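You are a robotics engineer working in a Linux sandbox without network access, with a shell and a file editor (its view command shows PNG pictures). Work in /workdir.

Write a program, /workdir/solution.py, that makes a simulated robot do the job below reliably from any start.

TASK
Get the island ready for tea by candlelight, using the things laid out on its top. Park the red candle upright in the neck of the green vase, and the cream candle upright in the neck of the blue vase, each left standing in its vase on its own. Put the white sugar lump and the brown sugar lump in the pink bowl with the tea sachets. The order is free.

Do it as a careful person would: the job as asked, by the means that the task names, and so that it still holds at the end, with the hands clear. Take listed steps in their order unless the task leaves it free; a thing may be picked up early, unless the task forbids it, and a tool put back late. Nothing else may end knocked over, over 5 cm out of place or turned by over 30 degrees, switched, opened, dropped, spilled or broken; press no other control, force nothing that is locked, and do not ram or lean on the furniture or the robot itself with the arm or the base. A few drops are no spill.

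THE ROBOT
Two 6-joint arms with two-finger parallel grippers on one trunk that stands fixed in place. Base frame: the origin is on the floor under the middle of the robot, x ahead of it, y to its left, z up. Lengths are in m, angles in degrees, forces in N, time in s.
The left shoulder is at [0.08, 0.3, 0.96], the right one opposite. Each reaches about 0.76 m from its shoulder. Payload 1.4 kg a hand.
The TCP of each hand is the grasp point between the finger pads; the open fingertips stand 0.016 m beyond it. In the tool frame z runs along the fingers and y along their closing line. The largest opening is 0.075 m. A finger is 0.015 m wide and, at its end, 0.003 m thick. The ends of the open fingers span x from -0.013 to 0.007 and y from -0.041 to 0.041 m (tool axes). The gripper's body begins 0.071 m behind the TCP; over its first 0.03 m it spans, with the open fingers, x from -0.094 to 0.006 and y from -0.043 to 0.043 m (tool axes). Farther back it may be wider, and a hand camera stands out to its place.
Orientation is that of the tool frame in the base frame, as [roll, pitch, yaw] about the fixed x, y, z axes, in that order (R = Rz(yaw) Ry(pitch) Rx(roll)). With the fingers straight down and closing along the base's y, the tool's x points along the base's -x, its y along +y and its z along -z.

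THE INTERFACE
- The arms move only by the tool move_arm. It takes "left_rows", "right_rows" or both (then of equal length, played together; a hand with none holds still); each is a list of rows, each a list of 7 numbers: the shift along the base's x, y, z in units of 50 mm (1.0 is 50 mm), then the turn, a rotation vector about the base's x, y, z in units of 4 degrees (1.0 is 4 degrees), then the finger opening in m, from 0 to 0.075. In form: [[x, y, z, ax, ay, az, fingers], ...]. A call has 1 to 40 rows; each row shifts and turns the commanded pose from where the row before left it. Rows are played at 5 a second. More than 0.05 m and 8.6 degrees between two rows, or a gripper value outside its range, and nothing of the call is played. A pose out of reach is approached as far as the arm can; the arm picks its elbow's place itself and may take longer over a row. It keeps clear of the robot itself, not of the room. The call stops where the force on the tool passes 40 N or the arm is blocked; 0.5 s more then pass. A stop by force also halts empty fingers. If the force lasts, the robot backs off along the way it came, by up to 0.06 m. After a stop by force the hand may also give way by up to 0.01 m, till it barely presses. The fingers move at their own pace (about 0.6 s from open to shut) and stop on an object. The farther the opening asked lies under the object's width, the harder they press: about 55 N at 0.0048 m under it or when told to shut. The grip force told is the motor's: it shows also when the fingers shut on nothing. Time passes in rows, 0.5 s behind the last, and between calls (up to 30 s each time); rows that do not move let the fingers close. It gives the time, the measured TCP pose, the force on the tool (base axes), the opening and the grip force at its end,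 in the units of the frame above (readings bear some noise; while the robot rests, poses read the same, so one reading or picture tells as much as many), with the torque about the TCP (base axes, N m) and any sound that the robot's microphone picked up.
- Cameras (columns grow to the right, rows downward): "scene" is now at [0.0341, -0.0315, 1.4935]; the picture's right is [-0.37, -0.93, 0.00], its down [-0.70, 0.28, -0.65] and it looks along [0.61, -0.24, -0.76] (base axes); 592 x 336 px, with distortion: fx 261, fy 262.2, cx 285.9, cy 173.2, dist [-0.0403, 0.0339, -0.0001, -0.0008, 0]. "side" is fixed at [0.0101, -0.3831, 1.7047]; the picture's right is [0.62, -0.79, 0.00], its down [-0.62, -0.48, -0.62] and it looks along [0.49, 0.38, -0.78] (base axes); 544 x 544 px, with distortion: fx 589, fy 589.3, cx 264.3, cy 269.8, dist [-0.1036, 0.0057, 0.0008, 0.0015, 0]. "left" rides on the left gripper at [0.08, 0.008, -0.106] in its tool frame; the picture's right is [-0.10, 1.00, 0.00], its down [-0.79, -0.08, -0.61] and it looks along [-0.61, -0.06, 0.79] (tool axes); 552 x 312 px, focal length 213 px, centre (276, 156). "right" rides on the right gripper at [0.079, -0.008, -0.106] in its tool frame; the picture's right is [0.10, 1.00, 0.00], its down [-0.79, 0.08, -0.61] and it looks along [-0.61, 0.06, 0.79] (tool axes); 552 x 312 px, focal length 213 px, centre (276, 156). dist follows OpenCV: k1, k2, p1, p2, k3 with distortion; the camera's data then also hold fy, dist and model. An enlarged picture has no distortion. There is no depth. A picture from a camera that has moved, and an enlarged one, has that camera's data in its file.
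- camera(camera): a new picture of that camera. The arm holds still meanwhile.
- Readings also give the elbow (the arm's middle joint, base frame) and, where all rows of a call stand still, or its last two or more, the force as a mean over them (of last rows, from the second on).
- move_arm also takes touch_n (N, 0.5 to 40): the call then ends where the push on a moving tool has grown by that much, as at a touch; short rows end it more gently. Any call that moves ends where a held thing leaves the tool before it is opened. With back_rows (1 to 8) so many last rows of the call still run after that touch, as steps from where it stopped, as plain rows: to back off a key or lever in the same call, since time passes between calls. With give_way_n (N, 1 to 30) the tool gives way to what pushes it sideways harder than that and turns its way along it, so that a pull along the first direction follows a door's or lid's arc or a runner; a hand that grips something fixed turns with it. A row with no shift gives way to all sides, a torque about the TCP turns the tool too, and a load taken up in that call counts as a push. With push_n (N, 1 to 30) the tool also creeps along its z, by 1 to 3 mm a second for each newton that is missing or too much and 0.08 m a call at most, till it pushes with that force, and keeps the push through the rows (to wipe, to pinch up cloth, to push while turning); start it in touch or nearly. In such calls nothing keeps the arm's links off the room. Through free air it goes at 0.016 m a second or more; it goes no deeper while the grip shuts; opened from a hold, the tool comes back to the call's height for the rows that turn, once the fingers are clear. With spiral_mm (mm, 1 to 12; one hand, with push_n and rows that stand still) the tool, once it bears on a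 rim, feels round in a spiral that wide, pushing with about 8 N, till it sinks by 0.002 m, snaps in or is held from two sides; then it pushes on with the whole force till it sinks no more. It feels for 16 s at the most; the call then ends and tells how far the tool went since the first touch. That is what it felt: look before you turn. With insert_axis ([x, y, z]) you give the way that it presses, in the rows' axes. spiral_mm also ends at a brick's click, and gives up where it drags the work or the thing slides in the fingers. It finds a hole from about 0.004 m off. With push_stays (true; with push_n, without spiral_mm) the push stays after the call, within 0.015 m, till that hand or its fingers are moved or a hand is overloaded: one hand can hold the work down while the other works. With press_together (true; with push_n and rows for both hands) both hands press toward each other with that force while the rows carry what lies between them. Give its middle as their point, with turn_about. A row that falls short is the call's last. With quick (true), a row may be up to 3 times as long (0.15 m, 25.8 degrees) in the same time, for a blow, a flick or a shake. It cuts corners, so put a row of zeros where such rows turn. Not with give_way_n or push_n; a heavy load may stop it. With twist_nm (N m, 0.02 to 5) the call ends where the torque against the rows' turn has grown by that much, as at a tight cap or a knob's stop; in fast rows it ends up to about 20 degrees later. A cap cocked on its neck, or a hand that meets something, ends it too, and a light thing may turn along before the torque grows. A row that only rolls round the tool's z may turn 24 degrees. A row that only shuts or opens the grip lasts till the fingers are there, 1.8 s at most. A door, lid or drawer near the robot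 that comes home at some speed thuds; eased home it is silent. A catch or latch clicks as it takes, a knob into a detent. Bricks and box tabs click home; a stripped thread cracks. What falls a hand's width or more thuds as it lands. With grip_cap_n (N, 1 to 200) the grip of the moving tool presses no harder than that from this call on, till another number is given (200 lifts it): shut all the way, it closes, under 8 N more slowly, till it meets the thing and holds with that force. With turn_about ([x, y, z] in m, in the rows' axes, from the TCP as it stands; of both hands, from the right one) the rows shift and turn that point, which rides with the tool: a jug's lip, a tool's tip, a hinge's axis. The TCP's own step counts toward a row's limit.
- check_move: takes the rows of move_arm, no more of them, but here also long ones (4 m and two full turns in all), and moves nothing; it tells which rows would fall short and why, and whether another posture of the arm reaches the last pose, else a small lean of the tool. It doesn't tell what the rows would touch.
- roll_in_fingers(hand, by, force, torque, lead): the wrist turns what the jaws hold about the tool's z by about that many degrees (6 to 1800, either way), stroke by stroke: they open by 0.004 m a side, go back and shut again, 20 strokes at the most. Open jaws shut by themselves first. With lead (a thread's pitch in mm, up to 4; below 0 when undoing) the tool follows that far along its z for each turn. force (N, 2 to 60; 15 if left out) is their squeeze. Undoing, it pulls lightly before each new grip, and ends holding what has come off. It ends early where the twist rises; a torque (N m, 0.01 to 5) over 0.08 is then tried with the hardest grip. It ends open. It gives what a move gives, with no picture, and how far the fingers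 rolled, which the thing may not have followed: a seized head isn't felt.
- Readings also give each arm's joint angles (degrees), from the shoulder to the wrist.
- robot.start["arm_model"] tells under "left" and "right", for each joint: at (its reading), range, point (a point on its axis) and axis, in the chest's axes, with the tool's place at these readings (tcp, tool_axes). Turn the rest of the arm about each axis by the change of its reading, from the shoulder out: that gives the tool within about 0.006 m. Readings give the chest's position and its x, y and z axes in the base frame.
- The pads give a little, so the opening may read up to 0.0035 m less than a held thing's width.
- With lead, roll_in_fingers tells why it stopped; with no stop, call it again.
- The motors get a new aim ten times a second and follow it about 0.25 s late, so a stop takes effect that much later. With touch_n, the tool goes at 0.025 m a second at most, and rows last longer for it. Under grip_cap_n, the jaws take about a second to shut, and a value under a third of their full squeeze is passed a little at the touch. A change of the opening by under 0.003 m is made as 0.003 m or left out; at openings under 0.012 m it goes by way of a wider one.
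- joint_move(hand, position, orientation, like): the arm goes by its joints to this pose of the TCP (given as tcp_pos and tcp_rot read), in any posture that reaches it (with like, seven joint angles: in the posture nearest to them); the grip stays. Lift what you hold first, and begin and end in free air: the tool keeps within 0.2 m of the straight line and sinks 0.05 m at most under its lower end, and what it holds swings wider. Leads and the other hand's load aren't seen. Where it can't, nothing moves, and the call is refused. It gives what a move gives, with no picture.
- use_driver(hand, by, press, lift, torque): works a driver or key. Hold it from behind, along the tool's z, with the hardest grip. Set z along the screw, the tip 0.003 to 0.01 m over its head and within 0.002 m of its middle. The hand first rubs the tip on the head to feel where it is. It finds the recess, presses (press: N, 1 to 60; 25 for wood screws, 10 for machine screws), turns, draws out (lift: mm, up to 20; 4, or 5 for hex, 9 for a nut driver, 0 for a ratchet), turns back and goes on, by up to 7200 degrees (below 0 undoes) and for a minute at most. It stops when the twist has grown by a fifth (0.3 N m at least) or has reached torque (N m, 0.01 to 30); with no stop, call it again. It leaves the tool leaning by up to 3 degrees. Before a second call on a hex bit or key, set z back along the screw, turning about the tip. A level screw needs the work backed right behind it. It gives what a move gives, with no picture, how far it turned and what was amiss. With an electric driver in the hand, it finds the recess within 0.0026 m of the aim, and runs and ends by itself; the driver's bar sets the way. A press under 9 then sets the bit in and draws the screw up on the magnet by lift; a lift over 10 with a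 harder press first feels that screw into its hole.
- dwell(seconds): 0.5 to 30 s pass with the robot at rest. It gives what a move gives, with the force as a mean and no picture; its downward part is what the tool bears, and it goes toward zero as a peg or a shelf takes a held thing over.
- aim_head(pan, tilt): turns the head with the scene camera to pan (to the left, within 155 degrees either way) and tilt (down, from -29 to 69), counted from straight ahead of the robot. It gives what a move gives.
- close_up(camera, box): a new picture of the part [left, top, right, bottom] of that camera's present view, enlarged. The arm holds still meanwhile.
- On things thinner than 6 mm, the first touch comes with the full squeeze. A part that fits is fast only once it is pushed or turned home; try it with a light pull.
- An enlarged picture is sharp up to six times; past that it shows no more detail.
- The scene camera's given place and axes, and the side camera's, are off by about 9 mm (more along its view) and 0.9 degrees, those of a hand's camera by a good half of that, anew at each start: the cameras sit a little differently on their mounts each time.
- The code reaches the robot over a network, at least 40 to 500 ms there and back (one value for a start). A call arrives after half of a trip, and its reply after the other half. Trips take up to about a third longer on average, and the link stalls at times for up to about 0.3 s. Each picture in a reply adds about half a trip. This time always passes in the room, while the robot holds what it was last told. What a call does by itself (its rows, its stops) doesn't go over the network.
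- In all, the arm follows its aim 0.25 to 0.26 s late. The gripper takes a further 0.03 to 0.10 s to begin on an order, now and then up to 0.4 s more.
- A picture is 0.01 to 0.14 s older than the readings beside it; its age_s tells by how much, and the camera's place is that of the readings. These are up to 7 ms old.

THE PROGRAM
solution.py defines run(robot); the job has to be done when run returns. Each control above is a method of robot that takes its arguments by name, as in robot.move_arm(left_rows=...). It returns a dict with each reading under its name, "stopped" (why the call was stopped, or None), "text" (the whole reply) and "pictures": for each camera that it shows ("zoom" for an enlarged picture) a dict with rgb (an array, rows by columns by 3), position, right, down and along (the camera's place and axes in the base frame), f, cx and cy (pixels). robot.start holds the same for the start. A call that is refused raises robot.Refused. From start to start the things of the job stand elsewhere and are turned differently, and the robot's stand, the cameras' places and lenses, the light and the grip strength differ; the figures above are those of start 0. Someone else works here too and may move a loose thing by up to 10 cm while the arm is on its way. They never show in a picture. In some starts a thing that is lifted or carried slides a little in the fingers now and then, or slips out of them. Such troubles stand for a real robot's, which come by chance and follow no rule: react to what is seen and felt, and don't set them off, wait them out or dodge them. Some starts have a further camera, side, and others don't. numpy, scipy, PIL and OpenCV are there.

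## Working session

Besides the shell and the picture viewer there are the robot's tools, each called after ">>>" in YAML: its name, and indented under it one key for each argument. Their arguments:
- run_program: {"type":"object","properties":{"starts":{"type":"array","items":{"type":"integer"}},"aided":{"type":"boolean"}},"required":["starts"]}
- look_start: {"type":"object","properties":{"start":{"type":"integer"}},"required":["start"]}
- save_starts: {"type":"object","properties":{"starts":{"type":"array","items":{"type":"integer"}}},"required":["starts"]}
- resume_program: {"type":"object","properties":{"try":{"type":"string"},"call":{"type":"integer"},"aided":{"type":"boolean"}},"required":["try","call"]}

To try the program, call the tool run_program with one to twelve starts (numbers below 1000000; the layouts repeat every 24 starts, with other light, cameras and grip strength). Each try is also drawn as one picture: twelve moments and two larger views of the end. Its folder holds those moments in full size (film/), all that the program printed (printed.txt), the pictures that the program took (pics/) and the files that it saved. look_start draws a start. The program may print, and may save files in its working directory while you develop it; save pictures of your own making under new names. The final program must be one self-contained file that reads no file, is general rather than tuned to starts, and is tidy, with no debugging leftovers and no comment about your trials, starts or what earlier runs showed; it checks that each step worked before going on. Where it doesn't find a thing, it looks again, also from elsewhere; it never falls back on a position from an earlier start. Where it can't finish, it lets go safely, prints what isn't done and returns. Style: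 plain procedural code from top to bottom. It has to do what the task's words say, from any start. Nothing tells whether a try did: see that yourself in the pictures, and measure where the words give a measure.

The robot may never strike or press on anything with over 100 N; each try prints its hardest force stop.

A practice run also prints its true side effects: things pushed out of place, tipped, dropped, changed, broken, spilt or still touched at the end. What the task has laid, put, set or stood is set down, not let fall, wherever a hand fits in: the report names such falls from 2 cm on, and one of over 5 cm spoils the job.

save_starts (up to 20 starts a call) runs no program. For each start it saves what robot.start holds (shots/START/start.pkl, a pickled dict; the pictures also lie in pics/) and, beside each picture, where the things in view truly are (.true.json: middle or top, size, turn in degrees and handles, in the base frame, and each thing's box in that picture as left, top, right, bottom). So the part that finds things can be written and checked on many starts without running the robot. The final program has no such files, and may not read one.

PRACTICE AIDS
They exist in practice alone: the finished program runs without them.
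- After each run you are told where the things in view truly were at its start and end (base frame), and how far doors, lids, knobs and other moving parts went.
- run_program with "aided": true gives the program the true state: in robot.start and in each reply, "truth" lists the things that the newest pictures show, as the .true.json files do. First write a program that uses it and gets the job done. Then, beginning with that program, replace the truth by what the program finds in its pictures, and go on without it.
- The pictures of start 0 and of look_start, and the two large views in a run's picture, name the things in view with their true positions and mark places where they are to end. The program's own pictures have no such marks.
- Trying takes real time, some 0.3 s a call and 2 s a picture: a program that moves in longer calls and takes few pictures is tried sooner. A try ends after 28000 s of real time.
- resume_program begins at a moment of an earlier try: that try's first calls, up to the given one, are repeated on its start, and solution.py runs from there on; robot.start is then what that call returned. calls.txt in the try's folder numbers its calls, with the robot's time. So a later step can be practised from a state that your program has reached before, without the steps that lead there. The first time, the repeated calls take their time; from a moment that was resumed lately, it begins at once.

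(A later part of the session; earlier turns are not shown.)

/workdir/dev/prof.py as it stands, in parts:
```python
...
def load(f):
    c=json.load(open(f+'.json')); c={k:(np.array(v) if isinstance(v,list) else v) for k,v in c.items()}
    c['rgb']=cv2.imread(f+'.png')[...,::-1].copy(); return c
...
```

```bash
cd /workdir && cat solution.py && cat dev/mont.py dev/kin.py && ls shots/0 shots/0/pics && cat shots/0/pics/*scene.true.json | head -80
```

```text
import numpy as np
from scipy.spatial.transform import Rotation as Rot
MOUNT={'left':np.array([0.06,0.3,0.96]),'right':np.array([0.06,-0.3,0.96])}
UPPER,FORE,BEND,WRIST=0.264,0.2522,np.radians(13.76),0.0738
TCP=np.array([0.0436,0,0.1666])
LOW=np.radians([-140,-88,2,-88,-88,-118]);HIGH=np.radians([140,118,175,88,88,118])
def turn(axis,a):
    a=np.asarray(a,float);R=np.zeros(a.shape+(3,3));i,j=(axis+1)%3,(axis+2)%3
    R[...,axis,axis]=1;R[...,i,i]=R[...,j,j]=np.cos(a);R[...,j,i]=np.sin(a);R[...,i,j]=-np.sin(a);return R
def chain(hand,q):
    q=np.asarray(q,float);H=turn(2,q[...,0])
    sh=MOUNT[hand]+0.02*H[...,0]
    el=sh+UPPER*(H@turn(1,q[...,1]))[...,2]
    wr=el+FORE*(H@turn(1,q[...,1]+q[...,2]-BEND))[...,2]
    A=H@turn(1,q[...,1:4].sum(-1))
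    kn=wr+WRIST*A[...,2]
    R=A@turn(0,q[...,4])@turn(2,q[...,5])
    return sh,el,wr,kn,kn+R@TCP,R
def fk(hand,q): return chain(hand,q)[4:]
def ik(hand,p,R):
    kn=p-R@TCP-MOUNT[hand]
    h=np.arctan2(kn[...,1],kn[...,0]);L=turn(2,-h)@R
    q5=-np.arcsin(np.clip(L[...,1,2],-1,1));s=np.arctan2(L[...,0,2],L[...,2,2])
    q6=np.arctan2(L[...,1,0],L[...,1,1])
    r=np.hypot(kn[...,0],kn[...,1])-0.02-WRIST*np.sin(s);z=kn[...,2]-WRIST*np.cos(s)
    c=(r*r+z*z-UPPER**2-FORE**2)/(2*UPPER*FORE);e=np.arccos(np.clip(c,-1,1))
    q2=np.arctan2(r,z)-np.arctan2(FORE*np.sin(e),UPPER+FORE*np.cos(e));q3=e+BEND
    q4=(s-q2-q3+np.pi)%(2*np.pi)-np.pi
    q=np.stack([h,q2,q3,q4,q5,q6],-1)
    slack=np.minimum(np.minimum(q-LOW,HIGH-q).min(-1),np.where(c<1,e,-1))
    return q,slack
def pose(r,hand): return np.array(r[hand+'_tcp_pos']),Rot.from_euler('xyz',r[hand+'_tcp_rot'],degrees=True).as_matrix()
def proj(c,P):
    d=np.asarray(P)-c['position']; z=d@c['along']
    return np.stack([c['cx']+c['f']*(d@c['right'])/z, c['cy']+c.get('fy',c['f'])*(d@c['down'])/z],-1)
import pickle
np.set_printoptions(precision=4,suppress=True,linewidth=200)
def run(robot):
    log=[]
    cmd={h:pose(robot.start,h) for h in MOUNT}
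    def goq(hand,q1,w,step=6):
        p,R=cmd[hand]; q0=ik(hand,p,R)[0]
        n=max(2,int(np.ceil(np.abs(np.degrees(q1-q0)).max()/step*1.3)))
        P,RR=fk(hand,q0+np.linspace(0,1,n+1)[:,None]*(q1-q0))
        rows=[list((P[i+1]-P[i])/0.05)+list(np.degrees(Rot.from_matrix(RR[i+1]@RR[i].T).as_rotvec())/4)+[w] for i in range(n)]
        for k in range(0,n,40):
            r=robot.move_arm(**{hand+'_rows':rows[k:k+40]})
        cmd[hand]=(P[-1],RR[-1])
        pm,Rm=pose(r,hand)
        print(hand,'q',np.degrees(q1).round(1),'qerr',np.degrees(ik(hand,pm,Rm)[0]-q1).round(1),'perr',((pm-P[-1])*1000).round(1),'F',r[hand+'_contact_force'],r['stopped'],[k for k in r if 'reach' in k])
        return r
    up=[[0,0,0.8,0,0,0,0.075]]*3
    r=robot.move_arm(left_rows=up,right_rows=up)
    for h in cmd: cmd[h]=(cmd[h][0]+[0,0,0.12],cmd[h][1])
    park={'left':np.radians([35,-10,70,85,0,0]),'right':np.radians([-45,-10,70,85,0,0])}
    for h in park: goq(h,park[h],0.075)
    robot.aim_head(pan=-14,tilt=48)
    for box in [[150,90,420,250],[170,130,300,230],[270,130,400,230]]:
        log.append(('head',robot.close_up(camera='scene',box=box)['pictures']['zoom']))
    rng=np.random.default_rng(1)
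    for hand,sg in(('right',1),('left',-1)):
        goq(hand,np.radians([10*sg,-10,65,75,0,0]),0.075)
        for q in [[15,0,70,80,0,0],[15,0,70,80,0,50],[15,0,70,80,0,-50],[15,0,70,80,0,100],[15,0,70,80,0,-100],[15,0,70,80,25,0],[15,0,70,80,-25,0],[25,25,45,75,0,0],[25,39,30,60,0,0],[25,20,60,45,0,0],[25,-20,85,65,0,0],[15,0,70,80,0,0]]:
            q=np.radians(q)*[sg,1,1,1,sg,sg]
            if hand=='left': q[0]-=np.radians(20)
            r=goq(hand,q,0.075)
            c=robot.camera(camera=hand)['pictures'][hand]
            z=robot.close_up(camera=hand,box=[140,0,412,156])['pictures']['zoom']
            log.append((hand,r,c,z))
        goq(hand,park[hand],0.075)
    pickle.dump(log,open('log.pkl','wb'))
#!/usr/bin/env python3
"""mont.py out cols scale files..."""
import sys,cv2,numpy as np,os
out,cols,sc=sys.argv[1],int(sys.argv[2]),float(sys.argv[3])
ims=[]
for f in sys.argv[4:]:
    im=cv2.imread(f)
    if sc!=1: im=cv2.resize(im,None,fx=sc,fy=sc,interpolation=cv2.INTER_CUBIC if sc>1 else cv2.INTER_AREA)
    cv2.putText(im,os.path.basename(f)[:-4],(3,13),0,0.45,(0,255,255),1)
    ims.append(im)
H=max(i.shape[0] for i in ims);W=max(i.shape[1] for i in ims)
rows=(len(ims)+cols-1)//cols
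m=np.zeros((rows*H,cols*W,3),np.uint8)
for k,i in enumerate(ims): m[k//cols*H:k//cols*H+i.shape[0],k%cols*W:k%cols*W+i.shape[1]]=i
cv2.imwrite(out,m)
import numpy as np
from scipy.spatial.transform import Rotation as Rot
MOUNT={'left':np.array([0.06,0.3,0.96]),'right':np.array([0.06,-0.3,0.96])}
UPPER,FORE,BEND,WRIST=0.264,0.2522,np.radians(13.76),0.0738
TCP=np.array([0.0436,0,0.1666])
LOW=np.radians([-140,-88,2,-88,-88,-118]);HIGH=np.radians([140,118,175,88,88,118])
def turn(axis,a):
    a=np.asarray(a,float);R=np.zeros(a.shape+(3,3));i,j=(axis+1)%3,(axis+2)%3
    R[...,axis,axis]=1;R[...,i,i]=R[...,j,j]=np.cos(a);R[...,j,i]=np.sin(a);R[...,i,j]=-np.sin(a);return R
def chain(hand,q):
    q=np.asarray(q,float);H=turn(2,q[...,0])
    sh=MOUNT[hand]+0.02*H[...,0]
    el=sh+UPPER*(H@turn(1,q[...,1]))[...,2]
    wr=el+FORE*(H@turn(1,q[...,1]+q[...,2]-BEND))[...,2]
    A=H@turn(1,q[...,1:4].sum(-1))
    kn=wr+WRIST*A[...,2]
    R=A@turn(0,q[...,4])@turn(2,q[...,5])
    return sh,el,wr,kn,kn+R@TCP,R
def fk(hand,q): return chain(hand,q)[4:]
def ik(hand,p,R):
    kn=p-R@TCP-MOUNT[hand]
    h=np.arctan2(kn[...,1],kn[...,0]);L=turn(2,-h)@R
    q5=-np.arcsin(np.clip(L[...,1,2],-1,1));s=np.arctan2(L[...,0,2],L[...,2,2])
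    q6=np.arctan2(L[...,1,0],L[...,1,1])
    r=np.hypot(kn[...,0],kn[...,1])-0.02-WRIST*np.sin(s);z=kn[...,2]-WRIST*np.cos(s)
    c=(r*r+z*z-UPPER**2-FORE**2)/(2*UPPER*FORE);e=np.arccos(np.clip(c,-1,1))
    q2=np.arctan2(r,z)-np.arctan2(FORE*np.sin(e),UPPER+FORE*np.cos(e));q3=e+BEND
    q4=(s-q2-q3+np.pi)%(2*np.pi)-np.pi
    q=np.stack([h,q2,q3,q4,q5,q6],-1)
    slack=np.minimum(np.minimum(q-LOW,HIGH-q).min(-1),np.where(c<1,e,-1))
    return q,slack
def pose(r,hand): return np.array(r[hand+'_tcp_pos']),Rot.from_euler('xyz',r[hand+'_tcp_rot'],degrees=True).as_matrix()
def proj(c,P):
    d=np.asarray(P)-c['position']; z=d@c['along']
    return np.stack([c['cx']+c['f']*(d@c['right'])/z, c['cy']+c.get('fy',c['f'])*(d@c['down'])/z],-1)
shots/0:
pics
start.pkl

shots/0/pics:
000_left.json
000_left.png
000_left.true.json
000_right.json
000_right.png
000_right.true.json
000_scene.json
000_scene.png
000_scene.true.json
000_side.json
000_side.png
000_side.true.json
{"time_s": 0.0, "things": [{"name": "dinner candle", "centre": [0.495, -0.14, 0.92], "size": [0.21, 0.02, 0.02], "yaw": -180.0, "tilt": 0, "foot_top_z": [0.91, 0.93], "box": [250, 153, 278, 213]}, {"name": "dinner candle", "centre": [0.495, -0.06, 0.92], "size": [0.21, 0.02, 0.02], "yaw": -180.0, "tilt": 0, "foot_top_z": [0.91, 0.93], "box": [224, 160, 249, 223]}, {"name": "vase", "top": [0.55, 0.04, 0.914], "size": [0.042, 0.042], "yaw": -180.0}, {"name": "sugar lump", "centre": [0.485, 0.054, 0.917], "size": [0.016, 0.016, 0.014], "yaw": 90.0, "tilt": 0, "foot_top_z": [0.91, 0.924], "box": [193, 200, 201, 208]}, {"name": "tea bowl", "centre": [0.768, -0.105, 0.955], "size": [0.168, 0.164, 0.057], "yaw": 180.0, "tilt": 0, "foot_top_z": [0.926, 0.983], "box": [200, 98, 251, 133]}, {"name": "brown sugar lump", "centre":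 [0.383, -0.27, 0.917], "size": [0.016, 0.016, 0.014], "yaw": -94.0, "tilt": 0, "foot_top_z": [0.91, 0.924], "box": [317, 193, 324, 200]}, {"name": "vase", "centre": [0.55, -0.25, 0.99], "size": [0.09, 0.088, 0.161], "yaw": -180.0, "tilt": 0, "foot_top_z": [0.91, 1.071], "box": [277, 111, 306, 166]}, {"name": "vase", "centre": [0.55, 0.04, 0.99], "size": [0.09, 0.088, 0.161], "yaw": -180.0, "tilt": 0, "foot_top_z": [0.91, 1.071], "box": [169, 137, 211, 195]}, {"name": "near island cupboard door", "centre": [0.375, -0.175, 0.508], "handles": [[0.342, -0.428, 0.82]], "moves": "turns", "axis": [0.0, 0.0, -1.0], "pivot": [0.365, 0.119, 0.15], "now": 0.0, "shut_open": [0.0, 100.0], "box": [189, 204, 373, 321]}]}
```

View /workdir/start0/pics/000_scene.png

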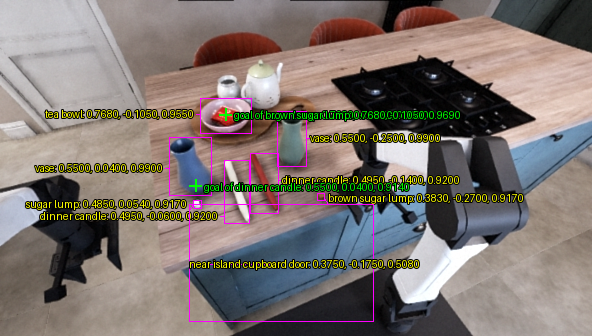

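```bash
cd /workdir && sed -n 303,345p main.py; cat dev/vis.py; cat runs/005_start24/calls.txt | head -20; ls runs/005_start24
```

```text
def place_of(w, name):
    return thing_pose(w, name)[0]


def points_of(w, name):
    p, R = thing_pose(w, name)
    return p + np.concatenate(shape_of(w, name)) @ R.T


def camera_pose(w, view, x=None):
    if view.camera == "scene":
        at, axes = view.at, view.axes
    else:
        arm = chain(view.camera, joints(w, view.camera, x))
        at, axes = arm.p + arm.R @ LENS[view.camera], arm.R @ LENS_AXES[view.camera]
    mount = (w.x if x is None else x)[..., SLOT[view.camera + " mount"]]
    return at + apply(axes, mount[..., :3]), axes @ spin(mount[..., 3:])


# ---------------------------------------------------------------- pictures

USUAL_WOOD = np.array([0.19, -0.07, 4.85])


def tones_of(rgb):
    """Log red/green, log blue/green and log brightness."""
    logs = np.log(cv2.GaussianBlur(rgb.astype(np.float32), (0, 0), 0.8) + 8)
    return np.stack([logs[..., 0] - logs[..., 1], logs[..., 2] - logs[..., 1], logs.mean(-1)], -1)


def ramp(value, zero, one):
    return np.clip((value - zero) / (one - zero), 0, 1)


def likeness(tones, colour):
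    """How much pixels look like a colour, from 0 to 1; their tones are counted from those of the table top."""
    a, b, light = tones[..., 0], tones[..., 1], tones[..., 2]
    if colour == "red":
        return ramp(a, 0.2, 0.45) * ramp(a + b, 0.1, 0.3)
    if colour == "blue":
        return ramp(a, -0.15, -0.3) * ramp(b - a, 0.45, 0.6) * ramp(b, 0.15, 0.26)
    if colour == "green":
        return ramp(a, -0.19, -0.27) * ramp(b + 0.5 * a, 0.06, -0.02)
import cv2, numpy as np
from scipy.optimize import least_squares
from scipy.spatial.transform import Rotation as Rot
from kin import turn
TABLE=0.91
RING=np.linspace(0,2*np.pi,48,endpoint=False)
def lathe(profile): return np.concatenate([np.stack([r*np.cos(RING),r*np.sin(RING),0*RING+h],-1) for h,r in profile])
VASE=[lathe([(0,0.03),(0.0485,0.045),(0.113,0.0227)]),lathe([(0.113,0.0227),(0.161,0.0296)])]
BOWL=[lathe([(0.039,0.067),(0.0725,0.084)])]
CANDLE=[lathe([(-0.1065,0.01),(0.077,0.01),(0.108,0.005)])[:,[2,0,1]]]
LUMP=[np.array([[a,b,c] for a in(-.0075,.0075) for b in(-.0075,.0075) for c in(-.0068,.0068)])]
def tones(rgb):
    l=np.log(cv2.GaussianBlur(rgb.astype(np.float32),(0,0),0.8)+8)
    return np.stack([l[...,0]-l[...,1],l[...,2]-l[...,1],l.mean(-1)],-1)
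def ramp(v,a,b): return np.clip((v-a)/(b-a),0,1)
def likeness(t,colour):
    a,b,l=t[...,0],t[...,1],t[...,2]
    if colour=='red': return ramp(a,0.2,0.45)*ramp(a+b,0.1,0.3)
    if colour=='blue': return ramp(a,-0.15,-0.3)*ramp(b,0.15,0.28)*ramp(b-a,0.45,0.6)
    if colour=='green': return ramp(a,-0.2,-0.28)*ramp(b+0.5*a,0.06,-0.02)
    if colour in('cream','white'): return ramp(a,-0.04,-0.1)*ramp(a,-0.33,-0.26)*ramp(l,-0.15,0.25)*ramp(b,0.26,0.18)
    if colour=='pink': return np.maximum(ramp(a+2*b,0.07,0.15)*ramp(b,0.0,0.06)*ramp(l,-0.7,-0.4)*ramp(a,-0.2,-0.14),ramp(a,0.45,0.6))
    if colour=='brown': return ramp(b+0.3*a,-0.1,-0.2)
    if colour=='dark': return ramp(l,-0.6,-1.0)*ramp(a,0.0,-0.1)
def mkview(p,wood=None):
    t=tones(p['rgb'])
    if wood is None:
        g=(t[...,0]>0.09)&(t[...,0]<0.32)&(t[...,1]>-0.17)&(t[...,1]<0.03)&(t[...,2]>4.2); wood=np.median(t[g],0)
    return dict(at=np.array(p['position']),axes=np.stack([p['right'],p['down'],p['along']],1),f=p['f'],centre=np.array([p['cx'],p['cy']]),tones=(t-wood).astype(np.float32),rgb=p['rgb'],wood=wood)
def project(v,P):
    d=(P-v['at'])@v['axes']; return v['centre']+v['f']*d[...,:2]/np.maximum(d[...,2:],0.01)
def shifted(v,x): return {**v,'at':v['at']+x[:3],'axes':Rot.from_rotvec(x[3:6]).as_matrix()@v['axes']}
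def sample(img,u):
    s=u.shape[:-1]; m=u.reshape(s[0],-1,2).astype(np.float32)
    return cv2.remap(img,m[...,0],m[...,1],cv2.INTER_LINEAR,borderMode=cv2.BORDER_REPLICATE).reshape(s+img.shape[2:])
def outline(v,pieces,count=120):
    flat=[project(v,p).astype(np.float32) for p in pieces]; hulls=[cv2.convexHull(u,returnPoints=False)[:,0] for u in flat]
    first=0;out=[]
    for k,(u,i) in enumerate(zip(flat,hulls)):
        j=np.roll(i,-1); L=np.linalg.norm(u[j]-u[i],axis=1)+1e-6; cum=np.r_[0,np.cumsum(L)]
        s=np.linspace(0,cum[-1],count,endpoint=False); e=np.searchsorted(cum,s,'right')-1; t=((s-cum[e])/L[e])[:,None]
        d=u[j[e]]-u[i[e]]; p=u[i[e]]+d*t; n=d[:,::-1]*[1,-1]/L[e,None]; n*=np.sign(((p-u[i].mean(0))*n).sum(1))[:,None]
        keep=np.ones(count,bool)
        for m in range(len(flat)):
            if m!=k: keep&=[cv2.pointPolygonTest(flat[m][hulls[m]],(float(a),float(b)),True)<-1 for a,b in p]
        out.append([x[keep] for x in(i[e]+first,j[e]+first,t,p,n)]); first+=len(u)
    return [np.concatenate(x) for x in zip(*out)]
def inside(v,u,m=2): return (u>m).all(-1)&(u<np.array(v['tones'].shape[1::-1])-m-1).all(-1)
def find_edges(v,colour,u,n,reach):
    o=np.arange(-reach-4,reach+4.1,0.5); q=u[:,None]+o[:,None]*n[:,None]; t=sample(v['tones'],q)
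    like=likeness(t,colour); dark=likeness(t,'dark')
    c=np.cumsum(like,1); side=np.clip((2*c[:,8:-8]-c[:,:-16]-c[:,16:])/8,0,1)
    g=np.linalg.norm((t[:,9:-7]-t[:,7:-9])*[1,1,0.35],axis=-1)
    s=side**2*g*inside(v,q[:,8:-8],4)*(1 if colour=='dark' else 1-dark[:,16:])
    b=s.argmax(1); r=np.arange(len(u)); k=np.clip(b[:,None]+np.arange(-2,3),0,s.shape[1]-1); w=s[r[:,None],k]**2+1e-12
    off=(o[8:-8][k]*w).sum(1)/w.sum(1)
    return u+n*off[:,None],(side[r,b]>0.3)&(s[r,b]>0.002)
def best_shift(v,colour,u,n,reach,w=3):
    like=likeness(v['tones'],colour).astype(np.float32); best=np.zeros(2)
    for R,st in((reach,max(1.5,reach/14)),(max(1.5,reach/14),1)):
        g=np.arange(-R,R+.1,st); S=best+np.stack(np.meshgrid(g,g),-1).reshape(-1,1,2); ww=max(w,st)
        sc=((sample(like,S+u-n*ww)-sample(like,S+u+n*ww))*inside(v,S+u)).mean(1); best=S[sc.argmax(),0]
    return best,sc.max()
def fit(scene,sigma,x=None,reaches=(8,5,3,3)):
    x=np.zeros(len(sigma)) if x is None else x
    for reach in reaches:
        marks=[]
        for v,colour,pieces in scene(x):
            i,j,t,u,n=outline(v,pieces); e,ok=find_edges(v,colour,u,n,reach); marks.append((i[ok],j[ok],t[ok],n[ok],e[ok],len(u)))
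        def misfit(x):
            r=[]
            for (v,_,pieces),(i,j,t,n,e,_) in zip(scene(x),marks):
                P=np.concatenate(pieces); r.append(((project(v,P[i]+(P[j]-P[i])*t)-e)*n).sum(1))
            return r
        def cost(x):
            r=np.concatenate(misfit(x)); c=max(1,reach/3)
            return np.r_[np.sign(r)*np.sqrt(np.log1p((r/c)**2))*0.6,x/sigma]
        x=least_squares(cost,x,x_scale=sigma,max_nfev=8).x
    return x,[(np.abs(r)<1.5).sum()/m[5] for r,m in zip(misfit(x),marks)]
def draw(scene,x):
    ims={}
    for v,c,pieces in scene(x):
        im=ims.setdefault(id(v['rgb']),v['rgb'][...,::-1].copy()); u=outline(v,pieces)[3]
        for p in u[inside(v,u)]: im[int(round(p[1])),int(round(p[0]))]=(0,255,0)
    return list(ims.values())
1 1.3 s move_arm
2 3.6 s move_arm
3 5.8 s move_arm
4 7.1 s aim_head
5 7.4 s close_up
6 7.8 s close_up
7 8.1 s close_up
8 11.4 s move_arm
9 12.8 s move_arm
10 13.0 s camera
11 13.4 s close_up
12 16.5 s move_arm
13 16.8 s camera
14 17.1 s close_up
15 22.4 s move_arm
16 22.7 s camera
17 23.1 s close_up
18 30.5 s move_arm
19 30.8 s camera
20 31.2 s close_up
calls.txt
film
film.png
log.pkl
pics
printed.txt
solution.py
```

```bash
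cd /workdir && python3 - <<'E'
import pickle,json,numpy as np
for s in range(24):
    st=pickle.load(open(f'shots/{s}/start.pkl','rb'))
    th=json.load(open(f'shots/{s}/pics/000_scene.true.json'))['things']
    L={t['name']:(t['centre'][:2],t['yaw']) for t in th if 'lump' in t['name']}
    print(s,st['head pan, tilt'] if 'head pan, tilt' in st else '', round(st['pictures']['scene']['f']),L, np.round(st['left_tcp_pos'],2),np.round(st['right_tcp_pos'],2))
print(st.keys())
E
```

```text
0 [-21.5, 49.2] 261 {'sugar lump': ([0.485, 0.054], 90.0), 'brown sugar lump': ([0.383, -0.27], -94.0)} [0.4  0.3  0.89] [ 0.29 -0.38  0.88]
1 [-45.0, 53.5] 253 {'sugar lump': ([0.441, -0.119], 39.0), 'brown sugar lump': ([0.4, -0.568], 147.0)} [0.39 0.3  0.89] [ 0.29 -0.38  0.88]
2 [3.4, 37.8] 210 {'sugar lump': ([0.447, 0.34], 157.0), 'brown sugar lump': ([0.445, 0.104], 78.0)} [0.31 0.3  0.89] [ 0.31 -0.3   0.88]
3 [-6.7, 46.1] 283 {'sugar lump': ([0.385, 0.123], 137.0), 'brown sugar lump': ([0.402, -0.196], -106.0)} [0.4  0.3  0.88] [ 0.29 -0.38  0.88]
4 [-21.7, 45.0] 261 {'sugar lump': ([0.471, 0.001], -11.0), 'brown sugar lump': ([0.414, -0.317], -119.0)} [0.4  0.3  0.88] [ 0.29 -0.38  0.88]
5 [5.2, 43.8] 244 {'sugar lump': ([0.392, 0.09], 39.0), 'brown sugar lump': ([0.478, -0.241], -127.0)} [0.4  0.3  0.88] [ 0.29 -0.38  0.88]
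6 [-29.1, 44.7] 247 {'sugar lump': ([0.41, 0.083], -172.0), 'brown sugar lump': ([0.52, -0.328], -44.0)} [0.4  0.3  0.89] [ 0.29 -0.38  0.89]
7 [-16.4, 39.4] 228 {'sugar lump': ([0.471, 0.128], 130.0), 'brown sugar lump': ([0.446, -0.308], -78.0)} [0.4  0.3  0.89] [ 0.29 -0.38  0.88]
8 [-6.3, 42.3] 275 {'sugar lump': ([0.489, 0.115], 105.0), 'brown sugar lump': ([0.433, -0.265], -128.0)} [0.4  0.3  0.89] [ 0.29 -0.38  0.88]
9 [4.9, 48.1] 230 {'sugar lump': ([0.474, 0.111], 138.0), 'brown sugar lump': ([0.393, -0.105], -155.0)} [0.4  0.3  0.89] [ 0.29 -0.38  0.88]
10 [-18.6, 47.9] 226 {'sugar lump': ([0.421, 0.055], -176.0), 'brown sugar lump': ([0.458, -0.098], 115.0)} [0.4  0.3  0.89] [ 0.3  -0.38  0.89]
11 [-28.3, 54.2] 210 {'sugar lump': ([0.512, 0.113], -54.0), 'brown sugar lump': ([0.489, -0.176], -110.0)} [0.4  0.3  0.88] [ 0.29 -0.38  0.88]
12 [-14.9, 47.6] 218 {'sugar lump': ([0.484, -0.093], 56.0), 'brown sugar lump': ([0.414, -0.266], 97.0)} [0.4  0.3  0.88] [ 0.29 -0.38  0.88]
13 [21.5, 52.6] 214 {'sugar lump': ([0.423, 0.395], -159.0), 'brown sugar lump': ([0.439, -0.006], -126.0)} [0.31 0.3  0.88] [ 0.31 -0.3   0.88]
14 [-20.7, 48.2] 231 {'sugar lump': ([0.433, 0.102], -164.0), 'brown sugar lump': ([0.396, -0.208], -30.0)} [0.4  0.3  0.89] [ 0.29 -0.38  0.88]
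15 [-18.0, 42.3] 279 {'sugar lump': ([0.449, 0.077], -31.0), 'brown sugar lump': ([0.407, -0.282], 76.0)} [0.4  0.3  0.89] [ 0.29 -0.38  0.88]
16 [-8.2, 42.6] 217 {'sugar lump': ([0.466, -0.095], 102.0), 'brown sugar lump': ([0.416, -0.196], 116.0)} [0.4  0.3  0.89] [ 0.29 -0.38  0.88]
17 [-14.3, 44.8] 268 {'sugar lump': ([0.48, 0.101], -70.0), 'brown sugar lump': ([0.459, -0.37], -136.0)} [0.4  0.3  0.89] [ 0.29 -0.38  0.88]
18 [-4.5, 49.8] 278 {'sugar lump': ([0.438, 0.08], 2.0), 'brown sugar lump': ([0.454, -0.187], 107.0)} [0.4  0.3  0.89] [ 0.29 -0.38  0.88]
19 [19.4, 49.0] 290 {'sugar lump': ([0.421, 0.113], 146.0), 'brown sugar lump': ([0.665, -0.112], -96.0)} [0.29 0.38 0.88] [ 0.4  -0.3   0.88]
20 [-24.0, 45.4] 213 {'sugar lump': ([0.402, 0.154], -25.0), 'brown sugar lump': ([0.529, -0.29], 59.0)} [0.4  0.3  0.88] [ 0.29 -0.38  0.88]
21 [32.4, 40.2] 252 {'sugar lump': ([0.428, 0.207], -172.0), 'brown sugar lump': ([0.599, -0.004], -90.0)} [0.29 0.38 0.89] [ 0.39 -0.3   0.88]
22 [-2.0, 45.6] 232 {'sugar lump': ([0.414, 0.135], -63.0), 'brown sugar lump': ([0.397, -0.241], 132.0)} [0.4  0.3  0.89] [ 0.29 -0.38  0.88]
23 [-3.9, 37.4] 237 {'sugar lump': ([0.422, 0.118], 0.0), 'brown sugar lump': ([0.479, -0.186], -59.0)} [0.4  0.3  0.89] [ 0.29 -0.38  0.88]
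dict_keys(['stopped', 'text', 't', 'left_tcp_pos', 'left_tcp_rot', 'left_contact_force', 'left_moment', 'left_gripper_width', 'left_finger_force', 'left_joint angles', 'left_elbow', 'right_tcp_pos', 'right_tcp_rot', 'right_contact_force', 'right_moment', 'right_gripper_width', 'right_finger_force', 'right_joint angles', 'right_elbow', 'chest position', 'chest axes', 'head pan, tilt', 'pictures', 'arm_model'])
```

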